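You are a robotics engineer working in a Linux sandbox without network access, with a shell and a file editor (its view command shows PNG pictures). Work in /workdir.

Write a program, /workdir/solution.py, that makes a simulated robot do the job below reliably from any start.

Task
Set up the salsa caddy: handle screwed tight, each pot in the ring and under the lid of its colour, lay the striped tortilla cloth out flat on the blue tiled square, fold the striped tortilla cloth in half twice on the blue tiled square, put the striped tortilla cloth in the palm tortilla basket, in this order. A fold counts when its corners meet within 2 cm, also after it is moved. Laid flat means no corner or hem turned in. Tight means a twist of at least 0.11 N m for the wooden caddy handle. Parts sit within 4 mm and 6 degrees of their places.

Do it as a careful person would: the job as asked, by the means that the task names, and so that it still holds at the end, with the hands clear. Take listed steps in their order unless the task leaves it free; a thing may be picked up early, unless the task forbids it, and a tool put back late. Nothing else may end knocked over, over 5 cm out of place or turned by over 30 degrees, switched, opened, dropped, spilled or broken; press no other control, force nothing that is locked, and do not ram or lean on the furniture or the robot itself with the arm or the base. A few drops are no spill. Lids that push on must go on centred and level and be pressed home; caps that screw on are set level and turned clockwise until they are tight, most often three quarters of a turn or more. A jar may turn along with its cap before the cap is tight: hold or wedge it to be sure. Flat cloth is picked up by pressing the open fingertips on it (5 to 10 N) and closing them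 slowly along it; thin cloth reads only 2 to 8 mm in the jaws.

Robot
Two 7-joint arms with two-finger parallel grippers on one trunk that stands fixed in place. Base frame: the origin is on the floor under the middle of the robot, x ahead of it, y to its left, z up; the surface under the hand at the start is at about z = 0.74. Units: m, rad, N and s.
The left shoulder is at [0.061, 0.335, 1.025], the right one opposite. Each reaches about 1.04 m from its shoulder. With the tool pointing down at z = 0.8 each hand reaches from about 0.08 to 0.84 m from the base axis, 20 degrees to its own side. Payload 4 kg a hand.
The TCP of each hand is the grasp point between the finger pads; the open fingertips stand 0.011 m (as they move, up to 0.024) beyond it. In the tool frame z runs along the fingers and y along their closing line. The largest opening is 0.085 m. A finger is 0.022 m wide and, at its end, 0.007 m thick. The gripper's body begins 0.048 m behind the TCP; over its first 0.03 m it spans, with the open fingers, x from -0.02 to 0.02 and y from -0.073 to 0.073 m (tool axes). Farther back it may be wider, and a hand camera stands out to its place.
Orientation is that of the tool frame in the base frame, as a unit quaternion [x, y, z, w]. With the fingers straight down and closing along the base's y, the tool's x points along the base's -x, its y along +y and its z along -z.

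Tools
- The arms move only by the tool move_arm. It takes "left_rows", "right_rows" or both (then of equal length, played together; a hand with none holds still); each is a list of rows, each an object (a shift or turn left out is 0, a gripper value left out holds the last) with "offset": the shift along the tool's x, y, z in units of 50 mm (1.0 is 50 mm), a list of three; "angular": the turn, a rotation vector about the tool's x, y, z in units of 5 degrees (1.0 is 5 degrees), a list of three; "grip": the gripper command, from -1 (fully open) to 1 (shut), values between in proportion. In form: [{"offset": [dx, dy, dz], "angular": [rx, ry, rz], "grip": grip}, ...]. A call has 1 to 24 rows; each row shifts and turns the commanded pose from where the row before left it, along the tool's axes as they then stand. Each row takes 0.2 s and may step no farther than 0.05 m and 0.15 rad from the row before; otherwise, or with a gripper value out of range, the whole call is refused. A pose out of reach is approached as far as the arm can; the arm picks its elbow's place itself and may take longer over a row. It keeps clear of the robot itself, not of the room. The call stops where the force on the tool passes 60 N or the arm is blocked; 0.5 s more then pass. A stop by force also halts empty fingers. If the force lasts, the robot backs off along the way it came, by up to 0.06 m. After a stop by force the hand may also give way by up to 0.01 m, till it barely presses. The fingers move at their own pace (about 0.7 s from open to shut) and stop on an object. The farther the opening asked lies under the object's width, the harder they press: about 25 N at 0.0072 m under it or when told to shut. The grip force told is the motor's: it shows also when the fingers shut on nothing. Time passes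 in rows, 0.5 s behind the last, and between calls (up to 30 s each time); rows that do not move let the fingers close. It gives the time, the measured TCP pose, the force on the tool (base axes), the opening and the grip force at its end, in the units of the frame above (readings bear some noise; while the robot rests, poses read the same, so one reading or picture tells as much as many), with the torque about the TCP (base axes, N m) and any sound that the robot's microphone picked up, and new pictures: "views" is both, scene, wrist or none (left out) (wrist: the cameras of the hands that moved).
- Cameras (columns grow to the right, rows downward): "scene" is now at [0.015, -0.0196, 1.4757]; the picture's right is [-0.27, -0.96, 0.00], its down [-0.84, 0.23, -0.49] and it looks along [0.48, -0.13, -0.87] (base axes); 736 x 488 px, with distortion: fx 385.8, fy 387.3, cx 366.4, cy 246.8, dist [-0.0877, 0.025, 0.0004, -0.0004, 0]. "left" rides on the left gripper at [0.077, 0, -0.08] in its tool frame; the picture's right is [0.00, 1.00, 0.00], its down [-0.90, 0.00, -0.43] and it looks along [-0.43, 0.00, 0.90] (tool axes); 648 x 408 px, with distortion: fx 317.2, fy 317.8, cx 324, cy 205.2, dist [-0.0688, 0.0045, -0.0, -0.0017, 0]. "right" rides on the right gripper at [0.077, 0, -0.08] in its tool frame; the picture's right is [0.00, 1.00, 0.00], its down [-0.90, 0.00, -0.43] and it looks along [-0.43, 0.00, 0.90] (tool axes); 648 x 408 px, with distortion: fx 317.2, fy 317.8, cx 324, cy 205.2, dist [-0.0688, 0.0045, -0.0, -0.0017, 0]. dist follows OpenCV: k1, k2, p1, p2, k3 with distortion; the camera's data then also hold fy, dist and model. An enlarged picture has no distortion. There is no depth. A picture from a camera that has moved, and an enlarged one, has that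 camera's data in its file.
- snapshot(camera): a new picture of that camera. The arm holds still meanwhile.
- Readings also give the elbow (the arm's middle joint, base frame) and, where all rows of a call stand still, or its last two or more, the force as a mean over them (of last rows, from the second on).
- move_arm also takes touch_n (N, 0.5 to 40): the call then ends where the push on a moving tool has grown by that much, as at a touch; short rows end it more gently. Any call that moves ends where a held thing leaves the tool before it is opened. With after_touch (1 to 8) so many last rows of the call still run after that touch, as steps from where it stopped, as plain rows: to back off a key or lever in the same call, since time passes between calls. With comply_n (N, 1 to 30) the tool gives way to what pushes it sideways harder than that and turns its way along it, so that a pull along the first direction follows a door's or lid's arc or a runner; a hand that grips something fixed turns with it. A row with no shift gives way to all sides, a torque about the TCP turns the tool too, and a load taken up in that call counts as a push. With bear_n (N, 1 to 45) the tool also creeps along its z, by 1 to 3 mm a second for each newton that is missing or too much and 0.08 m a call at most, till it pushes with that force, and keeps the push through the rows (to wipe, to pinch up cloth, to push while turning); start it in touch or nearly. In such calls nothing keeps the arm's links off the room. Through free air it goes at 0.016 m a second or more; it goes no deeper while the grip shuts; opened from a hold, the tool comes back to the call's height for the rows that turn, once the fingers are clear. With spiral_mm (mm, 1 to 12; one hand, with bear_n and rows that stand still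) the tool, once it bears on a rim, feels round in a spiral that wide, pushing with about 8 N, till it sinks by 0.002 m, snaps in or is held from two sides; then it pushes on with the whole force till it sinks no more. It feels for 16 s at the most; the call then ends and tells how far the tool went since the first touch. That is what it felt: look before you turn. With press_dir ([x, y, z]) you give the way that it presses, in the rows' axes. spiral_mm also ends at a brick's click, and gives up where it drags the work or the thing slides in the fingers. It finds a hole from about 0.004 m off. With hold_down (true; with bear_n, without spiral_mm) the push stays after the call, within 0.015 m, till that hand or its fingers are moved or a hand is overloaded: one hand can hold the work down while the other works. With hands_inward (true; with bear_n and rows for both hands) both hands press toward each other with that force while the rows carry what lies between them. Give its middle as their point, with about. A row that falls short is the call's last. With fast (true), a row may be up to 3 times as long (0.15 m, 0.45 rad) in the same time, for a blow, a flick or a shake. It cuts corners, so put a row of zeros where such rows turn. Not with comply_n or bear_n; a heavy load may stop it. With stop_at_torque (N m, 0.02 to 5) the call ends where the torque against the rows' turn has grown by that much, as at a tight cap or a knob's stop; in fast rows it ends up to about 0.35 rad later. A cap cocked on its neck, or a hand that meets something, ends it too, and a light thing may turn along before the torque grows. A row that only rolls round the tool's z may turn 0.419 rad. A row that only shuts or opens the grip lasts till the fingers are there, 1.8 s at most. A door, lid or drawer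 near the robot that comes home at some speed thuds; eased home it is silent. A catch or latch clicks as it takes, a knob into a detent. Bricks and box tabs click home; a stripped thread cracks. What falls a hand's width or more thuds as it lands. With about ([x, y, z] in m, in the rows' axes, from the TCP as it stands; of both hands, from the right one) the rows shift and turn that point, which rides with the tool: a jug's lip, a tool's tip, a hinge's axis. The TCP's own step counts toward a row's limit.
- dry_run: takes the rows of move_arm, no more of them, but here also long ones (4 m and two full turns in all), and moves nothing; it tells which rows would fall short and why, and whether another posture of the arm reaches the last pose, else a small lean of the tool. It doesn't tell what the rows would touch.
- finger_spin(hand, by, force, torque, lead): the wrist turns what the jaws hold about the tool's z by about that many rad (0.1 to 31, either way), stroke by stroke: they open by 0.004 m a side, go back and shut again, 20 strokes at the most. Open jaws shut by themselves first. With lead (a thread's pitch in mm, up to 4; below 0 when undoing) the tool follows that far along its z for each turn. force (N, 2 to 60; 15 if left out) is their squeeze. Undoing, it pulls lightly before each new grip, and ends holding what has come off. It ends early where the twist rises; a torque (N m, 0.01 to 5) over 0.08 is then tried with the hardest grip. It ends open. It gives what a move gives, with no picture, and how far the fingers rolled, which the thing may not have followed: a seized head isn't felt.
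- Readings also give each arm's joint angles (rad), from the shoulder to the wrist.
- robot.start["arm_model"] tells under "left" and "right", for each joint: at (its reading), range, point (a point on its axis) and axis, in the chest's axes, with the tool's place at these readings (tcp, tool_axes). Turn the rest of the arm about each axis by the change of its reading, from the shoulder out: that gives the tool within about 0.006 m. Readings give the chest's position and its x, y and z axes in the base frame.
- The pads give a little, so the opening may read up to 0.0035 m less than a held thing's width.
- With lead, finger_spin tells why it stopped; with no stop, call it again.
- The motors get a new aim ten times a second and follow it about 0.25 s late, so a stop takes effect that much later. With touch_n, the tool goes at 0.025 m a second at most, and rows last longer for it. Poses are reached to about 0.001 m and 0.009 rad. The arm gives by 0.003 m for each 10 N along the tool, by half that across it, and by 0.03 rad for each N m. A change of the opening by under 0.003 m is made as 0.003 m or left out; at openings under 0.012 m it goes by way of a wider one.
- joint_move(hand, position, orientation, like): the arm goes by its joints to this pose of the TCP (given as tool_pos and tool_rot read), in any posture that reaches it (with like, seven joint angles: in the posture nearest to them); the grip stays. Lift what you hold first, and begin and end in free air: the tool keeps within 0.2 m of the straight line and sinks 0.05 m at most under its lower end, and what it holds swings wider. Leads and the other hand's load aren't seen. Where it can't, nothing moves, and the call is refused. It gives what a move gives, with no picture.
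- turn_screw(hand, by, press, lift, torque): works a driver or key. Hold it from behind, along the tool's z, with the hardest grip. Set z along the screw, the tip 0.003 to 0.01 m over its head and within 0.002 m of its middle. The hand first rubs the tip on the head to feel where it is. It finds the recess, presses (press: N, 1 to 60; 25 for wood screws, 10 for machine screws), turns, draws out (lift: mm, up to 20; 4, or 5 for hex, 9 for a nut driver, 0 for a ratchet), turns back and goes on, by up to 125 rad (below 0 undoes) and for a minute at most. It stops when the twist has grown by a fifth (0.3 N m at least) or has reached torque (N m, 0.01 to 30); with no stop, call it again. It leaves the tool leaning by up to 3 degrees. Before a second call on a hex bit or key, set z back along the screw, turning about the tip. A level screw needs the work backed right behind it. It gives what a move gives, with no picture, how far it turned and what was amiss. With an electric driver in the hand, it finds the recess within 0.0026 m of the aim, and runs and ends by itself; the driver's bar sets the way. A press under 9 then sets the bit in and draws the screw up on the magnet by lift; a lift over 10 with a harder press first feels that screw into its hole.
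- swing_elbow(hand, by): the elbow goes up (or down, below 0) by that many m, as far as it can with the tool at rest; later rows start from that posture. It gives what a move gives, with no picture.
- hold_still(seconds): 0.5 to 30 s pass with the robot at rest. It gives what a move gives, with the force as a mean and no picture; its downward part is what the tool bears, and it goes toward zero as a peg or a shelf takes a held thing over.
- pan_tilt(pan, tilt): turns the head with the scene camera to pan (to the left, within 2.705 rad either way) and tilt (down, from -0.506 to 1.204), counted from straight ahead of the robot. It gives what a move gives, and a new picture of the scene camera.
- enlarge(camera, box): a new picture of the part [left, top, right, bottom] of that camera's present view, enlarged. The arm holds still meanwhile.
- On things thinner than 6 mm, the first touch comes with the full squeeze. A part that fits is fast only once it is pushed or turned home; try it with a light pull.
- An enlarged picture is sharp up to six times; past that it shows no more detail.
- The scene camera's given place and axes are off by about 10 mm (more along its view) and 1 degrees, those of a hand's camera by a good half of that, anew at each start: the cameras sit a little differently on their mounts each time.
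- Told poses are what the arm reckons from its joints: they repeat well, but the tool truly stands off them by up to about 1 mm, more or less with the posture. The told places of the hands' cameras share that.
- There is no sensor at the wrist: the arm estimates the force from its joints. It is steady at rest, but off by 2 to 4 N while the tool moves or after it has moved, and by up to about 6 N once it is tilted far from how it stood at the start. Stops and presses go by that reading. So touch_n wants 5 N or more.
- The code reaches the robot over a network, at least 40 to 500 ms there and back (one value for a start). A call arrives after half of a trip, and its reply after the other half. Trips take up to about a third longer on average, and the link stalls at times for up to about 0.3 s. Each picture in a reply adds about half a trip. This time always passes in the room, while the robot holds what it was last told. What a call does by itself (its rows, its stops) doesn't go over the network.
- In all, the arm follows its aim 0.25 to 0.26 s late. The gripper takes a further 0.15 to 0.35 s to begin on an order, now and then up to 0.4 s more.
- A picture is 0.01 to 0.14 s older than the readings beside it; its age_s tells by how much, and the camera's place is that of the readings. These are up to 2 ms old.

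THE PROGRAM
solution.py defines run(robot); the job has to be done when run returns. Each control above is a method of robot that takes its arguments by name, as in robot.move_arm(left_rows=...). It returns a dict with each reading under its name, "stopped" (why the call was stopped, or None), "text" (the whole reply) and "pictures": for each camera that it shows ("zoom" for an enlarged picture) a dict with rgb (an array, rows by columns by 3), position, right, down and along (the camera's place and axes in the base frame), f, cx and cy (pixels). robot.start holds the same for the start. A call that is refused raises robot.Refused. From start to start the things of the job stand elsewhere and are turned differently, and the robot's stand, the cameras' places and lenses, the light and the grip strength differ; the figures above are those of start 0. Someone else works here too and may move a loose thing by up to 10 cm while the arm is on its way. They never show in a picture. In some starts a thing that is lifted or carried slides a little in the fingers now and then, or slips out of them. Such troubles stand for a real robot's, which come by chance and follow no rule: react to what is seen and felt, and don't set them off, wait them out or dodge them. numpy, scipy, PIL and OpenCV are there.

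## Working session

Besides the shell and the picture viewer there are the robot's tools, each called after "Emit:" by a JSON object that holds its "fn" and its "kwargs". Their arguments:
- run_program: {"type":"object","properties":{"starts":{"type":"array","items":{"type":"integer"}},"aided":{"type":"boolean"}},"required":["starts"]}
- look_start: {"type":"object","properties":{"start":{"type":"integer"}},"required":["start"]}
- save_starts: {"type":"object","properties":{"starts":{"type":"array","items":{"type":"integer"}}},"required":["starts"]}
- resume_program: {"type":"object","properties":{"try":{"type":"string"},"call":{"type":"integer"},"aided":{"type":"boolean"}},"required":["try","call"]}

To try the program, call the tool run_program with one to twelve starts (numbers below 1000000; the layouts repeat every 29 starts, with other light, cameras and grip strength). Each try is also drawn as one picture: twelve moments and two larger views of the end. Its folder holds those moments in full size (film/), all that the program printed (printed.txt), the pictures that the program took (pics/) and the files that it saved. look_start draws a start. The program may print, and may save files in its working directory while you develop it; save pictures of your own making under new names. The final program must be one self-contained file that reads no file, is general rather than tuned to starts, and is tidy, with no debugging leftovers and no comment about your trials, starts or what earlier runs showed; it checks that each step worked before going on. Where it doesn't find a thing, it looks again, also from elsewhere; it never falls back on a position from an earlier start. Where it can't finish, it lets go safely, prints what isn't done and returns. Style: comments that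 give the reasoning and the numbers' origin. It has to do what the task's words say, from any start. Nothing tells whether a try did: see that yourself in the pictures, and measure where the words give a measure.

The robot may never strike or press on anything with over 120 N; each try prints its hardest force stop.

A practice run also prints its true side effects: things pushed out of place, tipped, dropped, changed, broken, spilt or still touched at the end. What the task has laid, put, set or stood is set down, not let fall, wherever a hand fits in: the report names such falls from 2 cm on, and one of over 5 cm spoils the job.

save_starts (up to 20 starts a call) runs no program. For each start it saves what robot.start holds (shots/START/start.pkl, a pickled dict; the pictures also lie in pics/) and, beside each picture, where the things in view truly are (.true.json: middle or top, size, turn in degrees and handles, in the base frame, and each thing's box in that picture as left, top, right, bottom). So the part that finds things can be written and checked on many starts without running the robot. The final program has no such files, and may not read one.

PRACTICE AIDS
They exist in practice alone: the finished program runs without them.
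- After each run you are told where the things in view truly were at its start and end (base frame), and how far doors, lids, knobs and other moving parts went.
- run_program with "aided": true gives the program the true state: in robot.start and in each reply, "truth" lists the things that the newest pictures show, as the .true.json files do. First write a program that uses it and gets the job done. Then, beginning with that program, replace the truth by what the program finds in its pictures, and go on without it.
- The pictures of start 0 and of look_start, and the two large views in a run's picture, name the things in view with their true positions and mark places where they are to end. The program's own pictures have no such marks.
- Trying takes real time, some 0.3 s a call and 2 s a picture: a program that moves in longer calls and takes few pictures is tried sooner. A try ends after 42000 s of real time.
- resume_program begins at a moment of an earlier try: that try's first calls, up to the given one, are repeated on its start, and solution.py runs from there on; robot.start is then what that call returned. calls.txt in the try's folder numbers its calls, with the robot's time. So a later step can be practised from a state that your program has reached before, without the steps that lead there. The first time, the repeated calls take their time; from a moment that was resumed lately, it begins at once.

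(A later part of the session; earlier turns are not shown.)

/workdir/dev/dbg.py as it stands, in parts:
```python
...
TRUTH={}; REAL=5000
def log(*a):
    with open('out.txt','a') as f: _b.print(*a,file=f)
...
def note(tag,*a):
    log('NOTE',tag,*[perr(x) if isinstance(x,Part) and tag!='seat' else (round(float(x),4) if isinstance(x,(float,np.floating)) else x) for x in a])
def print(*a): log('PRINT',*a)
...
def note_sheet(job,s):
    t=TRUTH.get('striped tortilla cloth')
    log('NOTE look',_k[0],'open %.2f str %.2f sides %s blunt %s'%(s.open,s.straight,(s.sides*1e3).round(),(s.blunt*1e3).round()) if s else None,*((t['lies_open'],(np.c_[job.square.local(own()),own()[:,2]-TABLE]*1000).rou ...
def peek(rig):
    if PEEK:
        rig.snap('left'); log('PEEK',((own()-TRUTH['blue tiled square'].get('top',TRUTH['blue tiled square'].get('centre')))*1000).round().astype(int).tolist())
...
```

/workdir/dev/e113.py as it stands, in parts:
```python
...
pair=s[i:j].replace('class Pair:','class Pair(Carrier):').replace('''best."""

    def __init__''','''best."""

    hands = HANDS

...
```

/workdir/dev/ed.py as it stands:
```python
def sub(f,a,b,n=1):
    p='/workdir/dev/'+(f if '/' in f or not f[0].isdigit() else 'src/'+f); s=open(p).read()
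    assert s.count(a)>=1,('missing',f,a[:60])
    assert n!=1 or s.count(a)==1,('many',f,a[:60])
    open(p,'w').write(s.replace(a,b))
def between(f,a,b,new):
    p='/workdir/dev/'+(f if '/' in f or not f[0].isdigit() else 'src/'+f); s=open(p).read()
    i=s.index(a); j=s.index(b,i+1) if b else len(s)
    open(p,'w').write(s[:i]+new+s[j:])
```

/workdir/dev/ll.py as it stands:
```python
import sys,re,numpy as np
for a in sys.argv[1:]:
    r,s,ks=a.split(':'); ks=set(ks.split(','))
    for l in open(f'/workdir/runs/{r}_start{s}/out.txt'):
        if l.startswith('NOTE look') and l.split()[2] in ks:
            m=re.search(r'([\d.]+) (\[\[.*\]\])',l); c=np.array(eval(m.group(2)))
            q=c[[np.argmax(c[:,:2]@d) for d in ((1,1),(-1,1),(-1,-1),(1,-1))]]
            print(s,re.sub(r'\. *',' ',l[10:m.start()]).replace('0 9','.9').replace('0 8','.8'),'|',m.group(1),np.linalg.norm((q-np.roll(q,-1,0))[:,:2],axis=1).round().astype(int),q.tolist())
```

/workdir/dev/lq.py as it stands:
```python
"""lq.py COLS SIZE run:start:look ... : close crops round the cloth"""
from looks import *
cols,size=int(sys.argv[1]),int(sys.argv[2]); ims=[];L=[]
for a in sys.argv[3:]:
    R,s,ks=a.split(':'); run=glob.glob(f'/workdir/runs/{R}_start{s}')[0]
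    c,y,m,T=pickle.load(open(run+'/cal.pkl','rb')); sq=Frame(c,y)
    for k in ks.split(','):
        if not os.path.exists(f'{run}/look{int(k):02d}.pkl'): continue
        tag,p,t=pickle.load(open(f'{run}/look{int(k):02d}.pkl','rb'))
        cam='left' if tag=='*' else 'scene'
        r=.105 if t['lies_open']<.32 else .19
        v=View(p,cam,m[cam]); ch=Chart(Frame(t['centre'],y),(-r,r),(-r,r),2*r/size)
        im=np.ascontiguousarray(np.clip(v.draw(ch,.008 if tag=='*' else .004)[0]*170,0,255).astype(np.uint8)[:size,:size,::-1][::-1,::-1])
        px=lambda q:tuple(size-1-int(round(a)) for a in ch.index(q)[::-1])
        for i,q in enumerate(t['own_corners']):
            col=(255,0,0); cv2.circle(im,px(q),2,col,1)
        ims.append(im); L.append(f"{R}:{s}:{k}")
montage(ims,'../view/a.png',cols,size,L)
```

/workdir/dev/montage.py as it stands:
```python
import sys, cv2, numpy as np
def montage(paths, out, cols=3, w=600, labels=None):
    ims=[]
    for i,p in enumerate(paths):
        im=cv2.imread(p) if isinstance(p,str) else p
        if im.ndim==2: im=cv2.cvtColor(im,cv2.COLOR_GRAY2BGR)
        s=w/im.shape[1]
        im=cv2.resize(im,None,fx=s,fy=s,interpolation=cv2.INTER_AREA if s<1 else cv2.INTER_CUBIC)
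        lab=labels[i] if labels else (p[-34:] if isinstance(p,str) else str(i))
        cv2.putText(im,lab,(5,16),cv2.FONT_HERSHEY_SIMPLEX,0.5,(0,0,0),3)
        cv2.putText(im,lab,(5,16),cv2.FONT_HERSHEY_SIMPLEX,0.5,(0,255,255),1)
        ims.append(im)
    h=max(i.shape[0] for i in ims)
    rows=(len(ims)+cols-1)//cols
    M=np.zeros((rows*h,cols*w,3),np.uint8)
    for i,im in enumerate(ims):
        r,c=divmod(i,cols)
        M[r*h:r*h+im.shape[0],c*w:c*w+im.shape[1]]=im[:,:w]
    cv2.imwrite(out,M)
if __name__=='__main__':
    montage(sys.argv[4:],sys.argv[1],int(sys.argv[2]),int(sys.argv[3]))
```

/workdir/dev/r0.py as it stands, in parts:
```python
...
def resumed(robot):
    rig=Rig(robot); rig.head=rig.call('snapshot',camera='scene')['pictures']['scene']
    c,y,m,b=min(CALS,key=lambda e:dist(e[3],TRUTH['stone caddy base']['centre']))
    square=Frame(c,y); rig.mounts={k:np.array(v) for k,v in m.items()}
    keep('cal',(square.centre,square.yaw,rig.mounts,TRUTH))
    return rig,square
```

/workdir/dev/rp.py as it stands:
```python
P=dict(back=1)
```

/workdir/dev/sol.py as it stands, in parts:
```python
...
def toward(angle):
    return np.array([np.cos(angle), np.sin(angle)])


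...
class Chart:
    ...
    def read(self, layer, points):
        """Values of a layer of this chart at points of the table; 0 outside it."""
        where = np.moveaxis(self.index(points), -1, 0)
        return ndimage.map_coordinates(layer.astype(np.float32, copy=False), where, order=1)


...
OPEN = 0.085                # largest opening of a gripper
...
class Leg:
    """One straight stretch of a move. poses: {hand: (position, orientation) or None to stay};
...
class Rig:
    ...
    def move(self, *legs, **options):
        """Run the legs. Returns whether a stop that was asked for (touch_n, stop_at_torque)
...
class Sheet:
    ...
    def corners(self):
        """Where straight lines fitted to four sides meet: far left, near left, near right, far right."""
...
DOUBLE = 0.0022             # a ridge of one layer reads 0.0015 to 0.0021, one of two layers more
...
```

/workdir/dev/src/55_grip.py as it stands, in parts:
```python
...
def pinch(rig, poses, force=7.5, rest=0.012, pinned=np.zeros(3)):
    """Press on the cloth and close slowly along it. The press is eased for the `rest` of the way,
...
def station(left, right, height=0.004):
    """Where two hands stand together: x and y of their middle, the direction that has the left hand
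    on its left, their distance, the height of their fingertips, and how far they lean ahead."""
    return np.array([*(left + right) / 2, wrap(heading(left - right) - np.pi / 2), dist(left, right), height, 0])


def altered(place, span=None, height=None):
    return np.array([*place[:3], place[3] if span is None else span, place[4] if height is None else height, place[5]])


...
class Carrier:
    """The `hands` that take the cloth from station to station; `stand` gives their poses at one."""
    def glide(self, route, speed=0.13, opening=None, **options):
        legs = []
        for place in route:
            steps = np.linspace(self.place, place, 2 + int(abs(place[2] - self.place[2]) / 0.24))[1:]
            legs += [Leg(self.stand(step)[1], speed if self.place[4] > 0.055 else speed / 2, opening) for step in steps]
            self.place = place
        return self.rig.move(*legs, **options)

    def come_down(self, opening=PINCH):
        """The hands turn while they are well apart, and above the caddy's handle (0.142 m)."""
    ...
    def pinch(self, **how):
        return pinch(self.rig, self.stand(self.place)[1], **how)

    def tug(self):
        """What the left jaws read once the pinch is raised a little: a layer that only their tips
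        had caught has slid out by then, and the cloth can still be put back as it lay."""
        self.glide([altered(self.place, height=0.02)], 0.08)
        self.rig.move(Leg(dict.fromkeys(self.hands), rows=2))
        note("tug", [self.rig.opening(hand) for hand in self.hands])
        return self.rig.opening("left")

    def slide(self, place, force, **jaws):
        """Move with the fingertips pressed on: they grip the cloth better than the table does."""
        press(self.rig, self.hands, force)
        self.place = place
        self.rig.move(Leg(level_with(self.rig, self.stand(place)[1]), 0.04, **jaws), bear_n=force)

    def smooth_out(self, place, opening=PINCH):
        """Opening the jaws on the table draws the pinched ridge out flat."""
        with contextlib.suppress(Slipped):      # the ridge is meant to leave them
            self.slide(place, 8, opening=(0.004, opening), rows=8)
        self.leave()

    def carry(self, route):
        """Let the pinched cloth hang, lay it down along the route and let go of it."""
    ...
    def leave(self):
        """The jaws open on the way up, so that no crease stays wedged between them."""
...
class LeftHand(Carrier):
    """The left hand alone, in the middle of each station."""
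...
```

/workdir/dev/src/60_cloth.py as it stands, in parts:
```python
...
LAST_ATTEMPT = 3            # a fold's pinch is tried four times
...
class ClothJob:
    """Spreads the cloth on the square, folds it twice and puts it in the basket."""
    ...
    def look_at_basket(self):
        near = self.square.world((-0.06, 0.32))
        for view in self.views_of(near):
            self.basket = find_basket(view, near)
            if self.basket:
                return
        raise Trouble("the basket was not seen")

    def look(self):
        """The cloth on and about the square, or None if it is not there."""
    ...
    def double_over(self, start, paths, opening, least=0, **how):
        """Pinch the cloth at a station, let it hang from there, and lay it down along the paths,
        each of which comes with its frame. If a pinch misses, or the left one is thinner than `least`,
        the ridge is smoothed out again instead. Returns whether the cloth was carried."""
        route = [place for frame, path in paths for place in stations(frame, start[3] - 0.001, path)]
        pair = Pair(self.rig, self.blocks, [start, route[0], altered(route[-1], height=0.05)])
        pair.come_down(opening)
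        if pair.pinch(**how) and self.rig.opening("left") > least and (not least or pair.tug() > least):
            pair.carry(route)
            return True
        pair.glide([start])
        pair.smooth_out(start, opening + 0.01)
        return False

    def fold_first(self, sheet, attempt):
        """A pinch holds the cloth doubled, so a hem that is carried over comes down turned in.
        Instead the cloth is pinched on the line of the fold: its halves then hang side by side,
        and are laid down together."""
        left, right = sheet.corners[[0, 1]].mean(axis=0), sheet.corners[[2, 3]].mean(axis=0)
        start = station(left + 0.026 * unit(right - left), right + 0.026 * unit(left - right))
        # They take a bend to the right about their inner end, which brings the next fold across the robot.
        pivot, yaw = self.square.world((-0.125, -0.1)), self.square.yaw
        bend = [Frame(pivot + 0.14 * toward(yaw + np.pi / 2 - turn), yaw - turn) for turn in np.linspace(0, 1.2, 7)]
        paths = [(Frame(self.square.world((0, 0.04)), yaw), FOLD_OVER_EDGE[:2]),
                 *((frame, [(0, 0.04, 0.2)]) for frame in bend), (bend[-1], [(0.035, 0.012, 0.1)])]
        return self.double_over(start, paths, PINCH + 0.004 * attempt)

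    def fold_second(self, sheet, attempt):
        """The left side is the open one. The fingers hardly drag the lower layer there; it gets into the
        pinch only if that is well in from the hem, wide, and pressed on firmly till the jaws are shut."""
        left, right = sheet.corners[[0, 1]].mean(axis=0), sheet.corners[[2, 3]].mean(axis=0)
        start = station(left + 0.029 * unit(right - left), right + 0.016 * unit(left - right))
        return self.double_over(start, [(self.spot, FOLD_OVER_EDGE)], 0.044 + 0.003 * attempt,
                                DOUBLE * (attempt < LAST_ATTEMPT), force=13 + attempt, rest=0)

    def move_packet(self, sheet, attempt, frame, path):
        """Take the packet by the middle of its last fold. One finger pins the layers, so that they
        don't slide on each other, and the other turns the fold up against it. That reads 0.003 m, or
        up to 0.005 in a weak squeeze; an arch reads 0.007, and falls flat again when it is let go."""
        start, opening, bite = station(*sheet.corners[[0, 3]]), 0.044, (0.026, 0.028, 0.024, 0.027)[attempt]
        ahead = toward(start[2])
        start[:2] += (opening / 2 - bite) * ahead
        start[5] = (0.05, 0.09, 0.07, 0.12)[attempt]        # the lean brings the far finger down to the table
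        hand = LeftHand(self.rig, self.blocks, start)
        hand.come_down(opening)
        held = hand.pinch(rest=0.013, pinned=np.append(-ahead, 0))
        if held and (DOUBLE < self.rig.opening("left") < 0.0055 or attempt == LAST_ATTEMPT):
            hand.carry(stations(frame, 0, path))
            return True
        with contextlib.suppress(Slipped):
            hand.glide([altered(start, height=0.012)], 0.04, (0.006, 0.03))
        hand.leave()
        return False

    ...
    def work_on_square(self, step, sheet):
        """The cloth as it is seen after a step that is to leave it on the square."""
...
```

```bash
cd /workdir/dev; grep -v "^  #" ../runs/121_start130/out.txt | cut -c1-200; tail -14 ../runs/121_start130/out.txt | sed 's/ Mz=[^ ]*//g; s/ q7=[^]]*\]//g; s/real=[0-9]* //' | cut -c1-250; cat sh4.py; timeout 60 python3 sh4.py 121
```

```text
P {'back': 1}
NOTE board [(array([-0.0798, -0.3556]), array([0.0643, 0.1477]))] 0.0399
NOTE basket 0.2162 [0.3384 0.3584] 0.0349
NOTE look 1 open 0.49 str 0.93 sides [295. 145. 289. 146.] blunt [5. 5. 2. 3.] 0.51 [[114, 91, 1], [-164, -13, 1], [-165, -14, 6], [112, 90, 2]]
NOTE pair [ 0.4146 -0.0031  0.358   0.1006  0.004   0.    ] (0, 0) 0.0137
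NOTE pinch [0.0031, 0.0017] [7.8, 44.6]
NOTE tug [0.0031, 0.0017]
PEEK [[94, 87, 1], [-147, -13, 1], [-148, -13, 6], [91, 86, 2]]
NOTE act fold_secondx
NOTE look 2 open 0.46 str 0.54 sides [283. 144. 268. 146.] blunt [4. 9. 0. 3.] 0.48 [[103, 94, 1], [-157, -20, 1], [-158, -20, 6], [101, 93, 2]]
NOTE pair [ 0.4164 -0.0009  0.4285  0.0998  0.004   0.    ] (0, 0) 0.0135
NOTE pinch [0.0041, 0.0031] [9.2, 15.8]
NOTE tug [0.0037, 0.0027]
PEEK [[89, 85, 1], [-149, -9, 1], [-149, -10, 6], [79, 85, 1]]
NOTE lifted [0.0037, 0.0027]
PEEK [[-244, 81, 37], [-254, 84, 41], [-257, 94, 51], [-246, 88, 53]]
NOTE act fold_second
NOTE look 3 open 0.27 str 0.90 sides [158. 161. 153. 141.] blunt [ 4.  9. 18.  5.] 0.26 [[-92, 86, 1], [-89, 94, 6], [-82, 99, 12], [-76, 93, 1]]
NOTE basket 0.2168 [0.3384 0.3584] 0.0349
NOTE pair [ 0.473   0.0528 -0.0673  0.1412  0.004   0.05  ] () 0.0976
NOTE pinch [0.0024] [45.0]
PEEK [[-88, 92, 1], [-85, 100, 8], [-67, 108, 12], [-72, 98, 1]]
NOTE lifted [0.0024]
PEEK [[-206, 367, 58], [-228, 379, 66], [-212, 403, 113], [-202, 381, 63]]
NOTE act put_away
NOTE look 4 open 0.26 str 0.68 sides [153. 177. 145. 141.] blunt [ 2. 31.  7.  4.] 0.26 [[-145, 388, 6], [-143, 387, 13], [-110, 412, 13], [-144, 387, 6]]
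PRINT the cloth is not seen folded in the basket
NOTE act W1:15
NOTE pair [0.3914 0.0677 0.7862 0.25   0.004  0.    ] (3.141592653589793, 0) 0.0147
True
  #63 move_arm t=433.1  l[5] p=[0.4606, 0.3994, 1.0501] F=[-0.1, -0.9, -0.4] o=0.0847 g=0.1 r[5] p=[0.4597, -0.3616, 1.0499] F=[-0.1, 0.1, -0.4] o=0.0394 g=0.2  
NOTE act W1:15
NOTE pair [0.3914 0.0677 0.7862 0.25   0.004  0.    ] (3.141592653589793, 0) 0.0147
  #64 move_arm t=439.5  l[24] p=[0.3043, 0.1548, 0.78] F=[0.6, -0.8, -1.1] o=0.0 g=36.4 r[24] p=[0.4792, -0.0207, 0.7811] F=[-0.1, -1.8, 0.5] o=0.0 g=36.3  
  #65 move_arm t=440.3  l[1] p=[0.3043, 0.1544, 0.7688] F=[-0.6, 0.1, -0.2] o=0.0 g=35.6 r[1] p=[0.4795, -0.0207, 0.7706] F=[0.2, -0.8, -0.4] o=0.0 g=36.2  
  #66 move_arm t=441.7 {'bear_n': 9, 'hold_down': True} r[4] p=[0.4794, -0.0204, 0.7635] F=[-3.8, -4.2, 10.1] o=0.0 g=36.3  
  #67 move_arm t=443.1 {'bear_n': 9, 'hold_down': True} r[4] p=[0.4794, -0.0203, 0.7635] F=[-3.3, -3.8, 8.5] o=0.0 g=36.2  
  #68 move_arm t=445.0  l[6] p=[0.2709, 0.1875, 0.7673] F=[-2.1, -0.3, 1.1] o=0.0 g=36.3  
  #69 move_arm t=446.4 {'bear_n': 8} l[4] p=[0.2716, 0.1874, 0.7635] F=[-1.0, -0.3, 6.3] o=0.0 g=35.8  
  #70 move_arm t=447.8 {'bear_n': 8} l[4] p=[0.2717, 0.1874, 0.7635] F=[-1.1, 0.0, 9.1] o=0.0 g=36.3  
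  #71 move_arm t=448.9  l[2] p=[0.2718, 0.1866, 0.7864] F=[-2.4, 0.6, 0.3] o=0.0 g=36.4 r[2] p=[0.4795, -0.0209, 0.7835] F=[0.9, 1.7, -1.1] o=0.0 g=36.3  
  #72 move_arm t=451.8  l[8] p=[0.2719, 0.1868, 0.9235] F=[-0.9, -1.8, -0.8] o=0.0401 g=0.1 r[8] p=[0.4803, -0.0202, 0.9225] F=[0.3, -0.1, -0.9] o=0.0401 g=0.0  
  #73 move_arm t=453.0  l[2] p=[0.2716, 0.1872, 0.9645] F=[0.1, -1.0, 1.3] o=0.0401 g=0.0 r[2] p=[0.4797, -0.0213, 0.9641] F=[-0.1, -0.4, -0.8] o=0.0401 g=0.0  
True
import glob,cv2,numpy as np,sys
from common import montage
ims=[]
for g in sys.argv[1:]:
    ps=sorted(glob.glob('/workdir/runs/%s*/pics/*.png'%g)); k=[i for i,p in enumerate(ps) if 'left' in p][0]
    ims+=[cv2.resize(cv2.imread(p),(400,270)) for p in ps[k:k+4]+([ps[k+4],ps[-3],ps[-2],ps[-1]] if len(ps)>k+6 else [])]
montage(ims,'../view/a.png',4,400,['']*len(ims))
```

View /workdir/view/a.png

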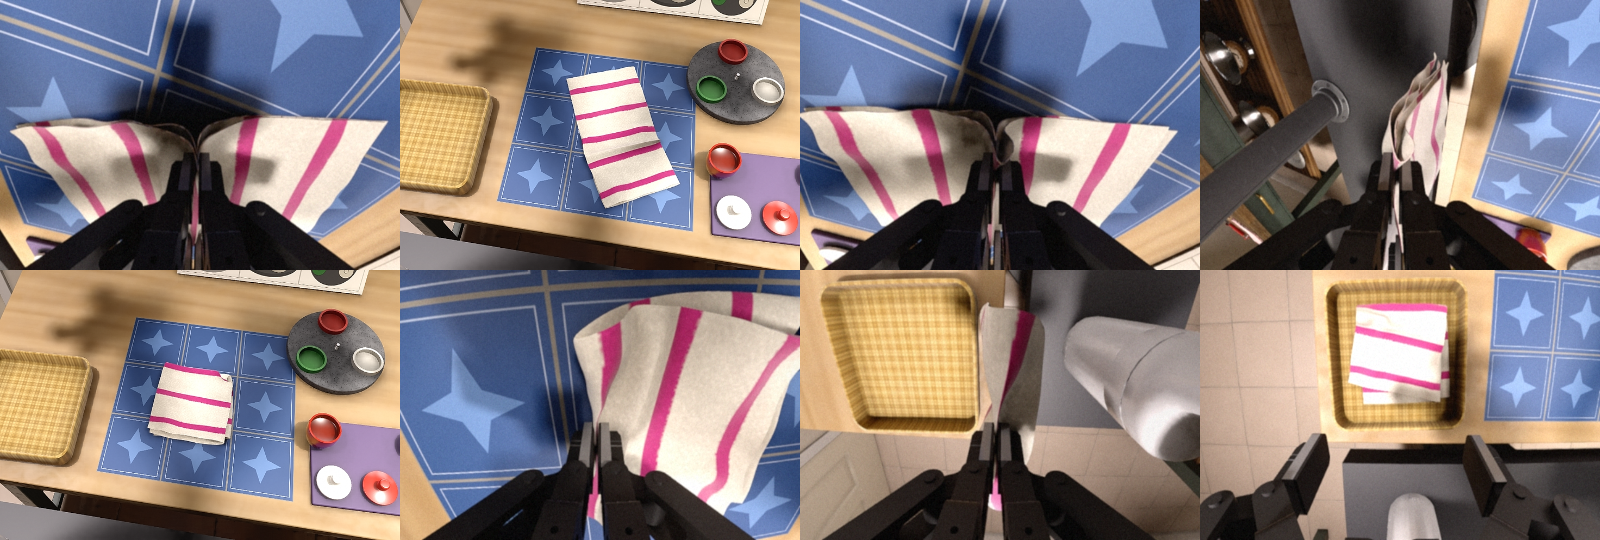

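```bash
cd /workdir/dev; cat > ps.py <<'E'
import sys,glob,re,numpy as np
for g in sys.argv[1:]:
  for run in sorted(glob.glob('/workdir/runs/'+g)):
    single=False
    for l in open(run+'/out.txt'):
        if l.startswith('NOTE look'):
            m=re.search(r'([\d.]+) (\[\[.*\]\])',l)
            if m: c=np.array(eval(m.group(2))); o=np.argsort(c[:,2],kind='stable')
        if l.startswith('NOTE pair'): ln=l.split(']')[0].split()[-1]
        if l.startswith('NOTE pinch'): single=',' not in l; pp=l[11:].strip(); k=0
        if l.startswith('PEEK') and single:
            p=np.array(eval(l[5:])); k+=1
            if k==1: print('\n',run[14:].replace('_start',':'),ln,pp,(p-c)[o].tolist(),end=' ')
            else: print('hang',p[o,2],end='')
E
timeout 60 python3 ps.py '114*' '118*' '119*' '120*' '121*'
python3 - <<'E'
from ed import *
f='src/60_cloth.py'
between(f,'        if pair.pinch(**how) and self','    def fold_first(','''        held = pair.pinch(**how) and self.rig.opening("left") > least
        if held and least and not pair.tug(least):
            held, opening = False, opening + 0.025
        if held:
            pair.carry(route)
        else:
            pair.smooth_out(start, min(opening + 0.01, OPEN))
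        return held

''')
f='src/55_grip.py'
between(f,'    def tug(self):','    def slide(','''    def tug(self, least):
        """Raise the pinch a little: a layer that only the fingertips had caught then slides out. If the left
        jaws come to read under `least`, the fingers go down again astride the ridge. Returns whether it held."""
        start = self.place
        self.glide([altered(start, height=0.018)], 0.08)
        self.rig.move(Leg(dict.fromkeys(self.hands), rows=2))
        note("tug", [self.rig.opening(hand) for hand in self.hands])
        if self.rig.opening("left") > least:
            return True
        self.rig.move(Leg(dict.fromkeys(self.hands), opening=0.012, rows=2))
        with contextlib.suppress(Slipped):
            self.glide([start])
        return False

''')
sub(f,'self.slide(place, 8, opening=(0.004, opening), rows=8)','self.slide(place, 8, opening=(max(0.004, self.rig.opening("left")), opening), rows=8)')
E
cat > r3.py <<'E'
PEEK=True
class Enough(Exception): pass
def trial(self,sheet,lean,bite=.026,opening=.044):
    start=station(*sheet.corners[[0,3]]); ahead=toward(start[2]); start[:2]+=(opening/2-bite)*ahead; start[5]=lean
    hand=LeftHand(self.rig,self.blocks,start); hand.come_down(opening)
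    hand.pinch(rest=0.013,pinned=np.append(-ahead,0)); peek(self.rig)
    with contextlib.suppress(Slipped): hand.glide([altered(start,height=0.012)],0.04,(0.006,0.03))
    hand.leave()
def run(robot):
    rig,sq=resumed(robot); log('P',P)
    try:
        c=ClothJob(rig,sq,np.array(TRUTH['stone caddy base']['centre'][:2]))
        sheet=c.look(); c.look_at_basket(); note_sheet(c,sheet)
        _tug=Carrier.tug
        def tug(self,least):
            Carrier.tug=_tug; return _tug(self,1)
        if P.get('back'): Carrier.tug=tug
        sheet=c.work_on_square(c.fold_second,sheet)
        for a in P['series']:
            trial(c,sheet,*a); sheet=c.look(); note_sheet(c,sheet)
    except Exception: log(_tb.format_exc())
E
R=r3.py ./mk.sh "back=1,series=[(0,),(0.04,),(0.09,)]"
```

```text
Traceback (most recent call last):
  File "/workdir/dev/ps.py", line 13, in <module>
    if k==1: print('\n',run[14:].replace('_start',':'),ln,pp,(p-c)[o].tolist(),end=' ')
                                                       ^^
NameError: name 'ln' is not defined. Did you mean: 'l'?
```

```bash
cd /workdir/dev; sed -i 's/single=False/single=False;ln=0/' ps.py; timeout 60 python3 ps.py '114*' '118*' '119*' '120*' '121*'; cat > pp.py <<'E'
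import sys,glob,cv2
from montage import montage
ims=[];L=[]
for g in sys.argv[1:]:
  for run in sorted(glob.glob('/workdir/runs/'+g)):
    T=open(run+'/out.txt').read().split('\n')
    S=[i for i,l in enumerate(T) if 'snapshot left' in l]; P=sorted(glob.glob(run+'/pics/*_left.png'),key=lambda p:int(p.split('/')[-1].split('_')[0]))[-len(S):]
    for i,p in zip(S,P):
        if T[i-1].startswith('NOTE pinch') and ',' not in T[i-1]:
            ims.append(cv2.resize(cv2.imread(p)[40:400,200:560],(300,300))); L.append(run[-3:]+T[i-1][10:])
montage(ims,'../view/a.png',5,300,L)
E
timeout 60 python3 pp.py '120*' '118*' '121*'
```

```text
 114:130 0 [0.0024] [44.9] [[-3, 2, 0], [-3, 2, 0], [-3, 2, -1], [-4, 2, 0]] hang [68 61 69 73]
 118:130 0. [0.0024] [45.0] [[-2, 0, 0], [-3, 1, 0], [-3, 1, 0], [-4, 1, -1]] hang [60 56 64 68]
 119:130 0. [0.0041] [8.6] [[-7, 2, 0], [-7, 2, 0], [-6, 2, 0], [-8, 2, 0]] hang [35 36 29 41]
 120:215 0. [0.004] [4.0] [[-5, 4, 0], [-5, 4, 0], [-5, 4, 0], [-5, 4, 0]] hang [65 57 57 65]
 120:216 0. [0.0032] [5.0] [[5, 1, 0], [4, 0, 0], [4, 0, -1], [9, -3, 4]] hang [72 66 60 79]
 120:218 0. [0.002] [26.7] [[-8, 7, 0], [-8, 7, 0], [-7, 7, -1], [-6, 6, 0]] hang [27 -4 -1 58]
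 120:218 0. [0.002] [27.0] [[-10, 1, 0], [-9, 1, 0], [-10, 2, 0], [-8, 3, 0]] hang [ 22  -9 -49  55]
 120:220 0. [0.0016] [25.5] [[-5, 3, 0], [-7, 4, 0], [-6, 3, 0], [-6, 3, 0]] hang [ 54   1 -17  26]
 120:221 0. [0.0045] [6.6] [[-3, 0, 0], [-3, 0, 0], [-3, 0, 0], [-4, -1, 0]] hang [59 54 55 58]
 120:221 0. [0.004] [5.4] [[-4, -1, 0], [-3, -1, 0], [-4, 0, 1], [-3, 0, 1]] hang [67 62 76 64]
 120:222 0. [0.0036] [10.0] [[-9, 2, 0], [-8, 2, 0], [-9, 2, 0], [-8, 2, -1]] hang [67 62 59 71]
 120:223 0. [0.0016] [40.9] [[-4, 5, 0], [-4, 5, 0], [-4, 5, 2], [12, 11, -4]] hang [ 28 -46 -48  71]
 120:223 0. [0.0027] [41.1] [[1, 1, 0], [0, 1, 0], [0, 1, 0], [0, 1, 1]] hang [62 60 72 67]
 120:224 0. [0.0024] [38.9] [[-1, -3, 0], [-1, -2, 0], [-1, -2, -1], [-2, -3, 0]] hang [60 60 60 76]
 120:224 0. [0.0048] [9.7] [[-1, 0, 0], [-1, -3, 0], [-2, -4, 0], [-1, -1, 0]] hang [  1  25  33 -12]
 120:225 0. [0.0016] [37.2] [[-11, 3, 0], [-9, 2, 2], [-10, 3, 2], [-10, 2, 2]] hang [18 49 10  3]
 120:225 0. [0.0024] [36.9] [[-6, -2, 0], [-5, -3, 2], [-4, -3, 3], [8, -4, -2]] hang [68 73 65 76]
 120:226 0. [0.0029] [25.6] [[-4, 3, 0], [-5, 3, 0], [-6, 3, 1], [-5, 2, 1]] hang [50 47 45 52]
 120:226 0. [0.0041] [6.1] [[-3, 1, 0], [-2, 0, 0], [-3, 0, 0], [-3, 1, -1]] hang [59 63 70 62]
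 121:130 0.05 [0.0024] [45.0] [[4, 6, 0], [4, 5, 0], [4, 6, 2], [15, 9, 0]] hang [ 58  63  66 113]
```

View /workdir/view/a.png

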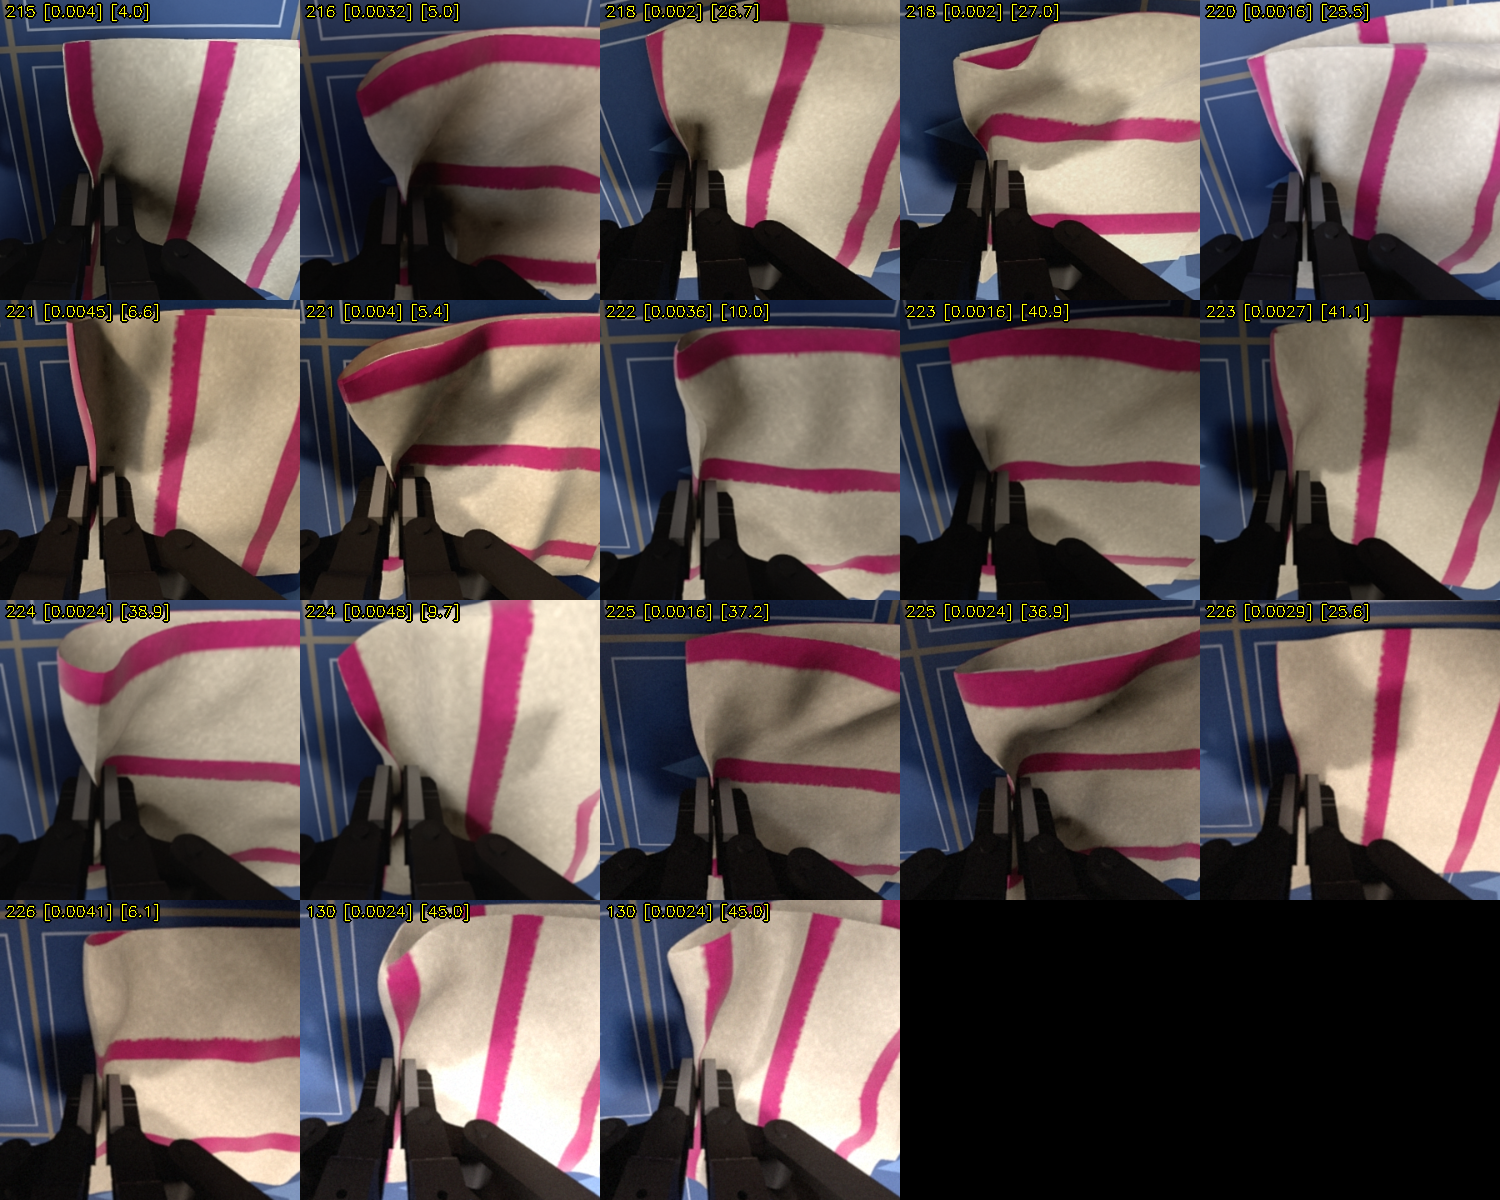

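Emit:
{"fn": "resume_program", "kwargs": {"try": "103_start130", "call": 137, "aided": true}}

```text
start 130: the program ran to its end; ended at 466 s after 79 calls; force stops 0; side effects: none; picture: runs/122_start130/film.png
truly, at the start (base frame, m): stone caddy base middle [0.559, -0.22, 0.756], turned -84.0 degrees; red salsa pot middle [0.363, -0.186, 0.769], turned 141.0 degrees; red pot lid middle [0.283, -0.288, 0.763], turned -88.0 degrees; green salsa pot middle [0.275, -0.47, 0.769], turned 65.0 degrees; green pot lid middle [0.285, -0.366, 0.763], turned -88.0 degrees; white cream pot middle [0.365, -0.363, 0.769], turned -88.0 degrees; white pot lid middle [0.28, -0.21, 0.763], turned -88.0 degrees; wooden caddy handle middle [0.357, -0.442, 0.81], turned -88.0 degrees; striped tortilla cloth middle [0.605, 0.383, 0.756], its own corners [[0.729, 0.35, 0.766], [0.675, 0.429, 0.743], [0.564, 0.349, 0.747], [0.629, 0.351, 0.747]], 24% lying open; blue tiled square top [0.415, 0.03, 0.74], turned 90.0 degrees; tortilla basket top [0.34, 0.361, 0.745], turned -88.0 degrees; palm tortilla basket middle [0.34, 0.361, 0.76], turned -88.0 degrees; caddy leaflet middle [0.821, -0.075, 0.873], turned -90.0 degrees; purple prep board middle [0.324, -0.322, 0.744], turned -88.0 degrees
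truly, at the end (base frame, m): stone caddy base middle [0.559, -0.22, 0.756], turned -84.0 degrees; red salsa pot middle [0.363, -0.186, 0.769], turned 141.0 degrees; red pot lid middle [0.283, -0.288, 0.763], turned -88.0 degrees; green salsa pot middle [0.275, -0.47, 0.769], turned 65.0 degrees; green pot lid middle [0.285, -0.366, 0.763], turned -88.0 degrees; white cream pot middle [0.365, -0.363, 0.769], turned -88.0 degrees; white pot lid middle [0.28, -0.21, 0.763], turned -88.0 degrees; wooden caddy handle middle [0.357, -0.442, 0.81], turned -88.0 degrees; striped tortilla cloth middle [0.382, 0.058, 0.743], its own corners [[0.31, 0.131, 0.741], [0.31, 0.122, 0.743], [0.311, 0.125, 0.749], [0.327, 0.138, 0.741]], 27% lying open; blue tiled square top [0.415, 0.03, 0.74], turned 90.0 degrees; tortilla basket top [0.34, 0.361, 0.745], turned -88.0 degrees; palm tortilla basket middle [0.34, 0.361, 0.76], turned -88.0 degrees; purple prep board middle [0.324, -0.322, 0.744], turned -88.0 degrees
```

```bash
cd /workdir/dev; grep -v "^  #" ../runs/122_start130/out.txt | cut -c1-200
```

```text
P {'back': 1, 'series': [(0,), (0.04,), (0.09,)]}
NOTE board [(array([-0.0798, -0.3556]), array([0.0643, 0.1477]))] 0.0399
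NOTE basket 0.2164 [0.3384 0.3584] 0.0349
NOTE look 1 open 0.49 str 0.93 sides [295. 145. 289. 146.] blunt [5. 5. 2. 3.] 0.51 [[114, 91, 1], [-164, -13, 1], [-165, -14, 6], [112, 90, 2]]
NOTE pair [ 0.4146 -0.0031  0.358   0.1006  0.004   0.    ] (0, 0) 0.0137
NOTE pinch [0.0027, 0.002] [17.6, 44.6]
NOTE tug [0.0027, 0.0017]
NOTE act fold_secondx
NOTE look 2 open 0.49 str 0.93 sides [291. 144. 293. 145.] blunt [3. 4. 2. 4.] 0.51 [[104, 94, 1], [-166, -17, 1], [-166, -18, 6], [103, 93, 2]]
NOTE pair [ 0.4113 -0.0047  0.3845  0.0995  0.004   0.    ] (0, 0) 0.0132
NOTE pinch [0.0051, 0.0031] [8.0, 11.3]
NOTE tug [0.0027, 0.0027]
PEEK [[87, 86, 1], [-152, -23, 1], [-153, -24, 6], [71, 88, 1]]
NOTE lifted [0.0027, 0.0027]
PEEK [[-237, 94, 37], [-257, 87, 43], [-261, 93, 47], [-243, 105, 57]]
NOTE act fold_second
NOTE look 3 open 0.26 str 0.91 sides [156. 159. 148. 140.] blunt [ 1. 12.  3.  5.] 0.27 [[-94, 97, 1], [-93, 88, 3], [-93, 92, 9], [-77, 105, 2]]
NOTE pair [ 0.4692  0.0517 -0.0069  0.1396  0.004   0.    ] () 0.1008
NOTE pinch [0.0024] [45.2]
PEEK [[-97, 99, 1], [-96, 90, 3], [-95, 93, 9], [-79, 106, 1]]
NOTE look 4 open 0.26 str 0.91 sides [154. 160. 147. 140.] blunt [ 3. 13.  4.  4.] 0.26 [[-97, 99, 1], [-95, 90, 3], [-95, 93, 9], [-79, 106, 2]]
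NOTE pair [ 0.4654  0.0513 -0.0142  0.1404  0.004   0.04  ] () 0.1003
NOTE pinch [0.0027] [45.0]
PEEK [[-100, 100, 1], [-99, 91, 3], [-99, 94, 9], [-83, 107, 1]]
NOTE look 5 open 0.26 str 0.91 sides [156. 159. 146. 143.] blunt [ 3. 12.  3.  4.] 0.27 [[-99, 100, 1], [-99, 91, 3], [-98, 94, 9], [-82, 107, 1]]
NOTE pair [ 0.4613  0.0515 -0.0431  0.1428  0.004   0.09  ] () 0.0972
NOTE pinch [0.0044] [5.2]
PEEK [[-105, 101, 1], [-105, 92, 3], [-104, 95, 9], [-89, 108, 1]]
NOTE look 6 open 0.26 str 0.91 sides [156. 159. 145. 144.] blunt [ 3. 11.  4.  3.] 0.27 [[-105, 101, 1], [-105, 92, 3], [-104, 95, 9], [-88, 108, 1]]
```

```bash
cd /workdir/dev; python3 - <<'E'
from ed import *
f='src/60_cloth.py'
sub(f,'''0.044 + 0.003 * attempt,
                                DOUBLE * (attempt < LAST_ATTEMPT), force=13 + attempt, rest=0)''','''PINCH + 0.002 * attempt,
                                DOUBLE * (attempt < LAST_ATTEMPT), force=10 + 2 * attempt, rest=0)''')
sub(f,'well in from the hem, wide, and pressed on firmly till','well in from the hem, and is pressed on firmly till')
sub(f,'''        start, opening, bite = station(*sheet.corners[[0, 3]]), 0.044, (0.026, 0.028, 0.024, 0.027)[attempt]
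        ahead = toward(start[2])
        start[:2] += (opening / 2 - bite) * ahead
        start[5] = (0.05, 0.09, 0.07, 0.12)[attempt]        # the lean brings the far finger down to the table
''','''        start, bite = station(*sheet.corners[[0, 3]]), (0.027, 0.03, 0.034, 0.028)[attempt]
        ahead, opening = toward(start[2]), bite + 0.018
        start[:2] += (opening / 2 - bite) * ahead
        start[5] = 0.06 + 0.015 * attempt       # the near finger stands 2 mm up; the far one must be on the table
''')
E
timeout 60 python3 ll.py 120:221:10,30 120:224:15 120:225:63 120:216:27 120:215:43 120:222:38 120:223:40 120:226:17,39 | cut -c1-200; cat bv.py | head -20; timeout 100 python3 lq.py 5 300 120:221:10,30 120:224:15 120:225:63 120:216:27 120:215:43 120:222:38 120:223:40 120:226:17,39
```

```text
221 10 open 0 26 str .94 sides [151 148 147 147 ] blunt [2 3 2 1 ]  | 0.26 [0 2 5 6] [[-131, 381, 8], [-131, 381, 8], [-132, 379, 6], [-128, 376, 6]]
221 30 open 0 25 str .90 sides [153 150 145 142 ] blunt [6 3 4 3 ]  | 0.26 [ 4  2 13 12] [[-127, 377, 6], [-130, 375, 16], [-131, 373, 7], [-120, 367, 11]]
224 15 open 0 26 str .91 sides [151 161 150 136 ] blunt [ 3 3 12 1 ]  | 0.26 [ 0 13 14 17] [[-148, 384, 7], [-148, 384, 7], [-152, 372, 11], [-138, 370, 13]]
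225 63 open 0 26 str .91 sides [147 167 148 134 ] blunt [ 1 7 12 2 ]  | 0.25 [ 0 17 13 20] [[-129, 386, 6], [-129, 386, 6], [-136, 370, 17], [-123, 367, 15]]
216 27 open 0 26 str .91 sides [156 160 143 141 ] blunt [ 7 10 0 1 ]  | 0.26 [21  0 19 18] [[-142, 403, 6], [-158, 389, 12], [-158, 389, 12], [-139, 385, 19]]
215 43 open 0 26 str .94 sides [150 150 149 145 ] blunt [2 5 2 3 ]  | 0.25 [0 8 6 8] [[-158, 399, 6], [-158, 399, 6], [-162, 392, 9], [-156, 391, 24]]
222 38 open 0 25 str .94 sides [149 150 145 146 ] blunt [3 3 1 3 ]  | 0.26 [0 8 6 6] [[-133, 381, 12], [-133, 381, 12], [-137, 374, 17], [-131, 375, 16]]
223 40 open 0 26 str .95 sides [151 150 146 146 ] blunt [2 2 1 2 ]  | 0.26 [11  4  8  0] [[-127, 397, 8], [-137, 402, 15], [-135, 398, 6], [-127, 397, 8]]
226 17 open 0 26 str .95 sides [151 148 148 147 ] blunt [3 2 2 2 ]  | 0.26 [2 1 2 2] [[-156, 393, 12], [-158, 392, 8], [-158, 391, 7], [-156, 391, 6]]
226 39 open 0 26 str .95 sides [151 151 148 147 ] blunt [3 4 2 1 ]  | 0.26 [4 2 4 0] [[-149, 392, 8], [-153, 391, 6], [-152, 389, 8], [-149, 392, 8]]
from looks import *
ims=[];L=[]
for a in sys.argv[1:]:
    r,s,k=a.split(':'); run=f'/workdir/runs/{r}_start{s}'
    tag,p,t=pickle.load(open(f'{run}/look{int(k):02d}.pkl','rb')); c,y,m,T=pickle.load(open(run+'/cal.pkl','rb'))
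    b=T['palm tortilla basket']; fr=Frame(b['centre'],np.radians((b['yaw']+45)%90-45))
    v=View(p,'left',m['left']); ch=Chart(fr,(-.14,.14),(-.14,.14),.0007)
    im=np.ascontiguousarray(np.clip(v.draw(ch,.01)[0]*170,0,255).astype(np.uint8)[:,:,::-1])
    s=Sheet(v,Chart(fr,(-.105,.105),(-.105,.105),.001),(),.01,fabric_on_weave)
    cv2.polylines(im,[np.int32(ch.index(s.edge)[:,::-1])],True,(0,255,0),1)
    for q in t['own_corners']: cv2.circle(im,tuple(int(round(a)) for a in ch.index(q)[::-1]),2,(255,0,0),1)
    ims.append(np.ascontiguousarray(im[:400,:400][::-1,::-1])); L.append(a)
montage(ims,'../view/a.png',4,400,L)
```

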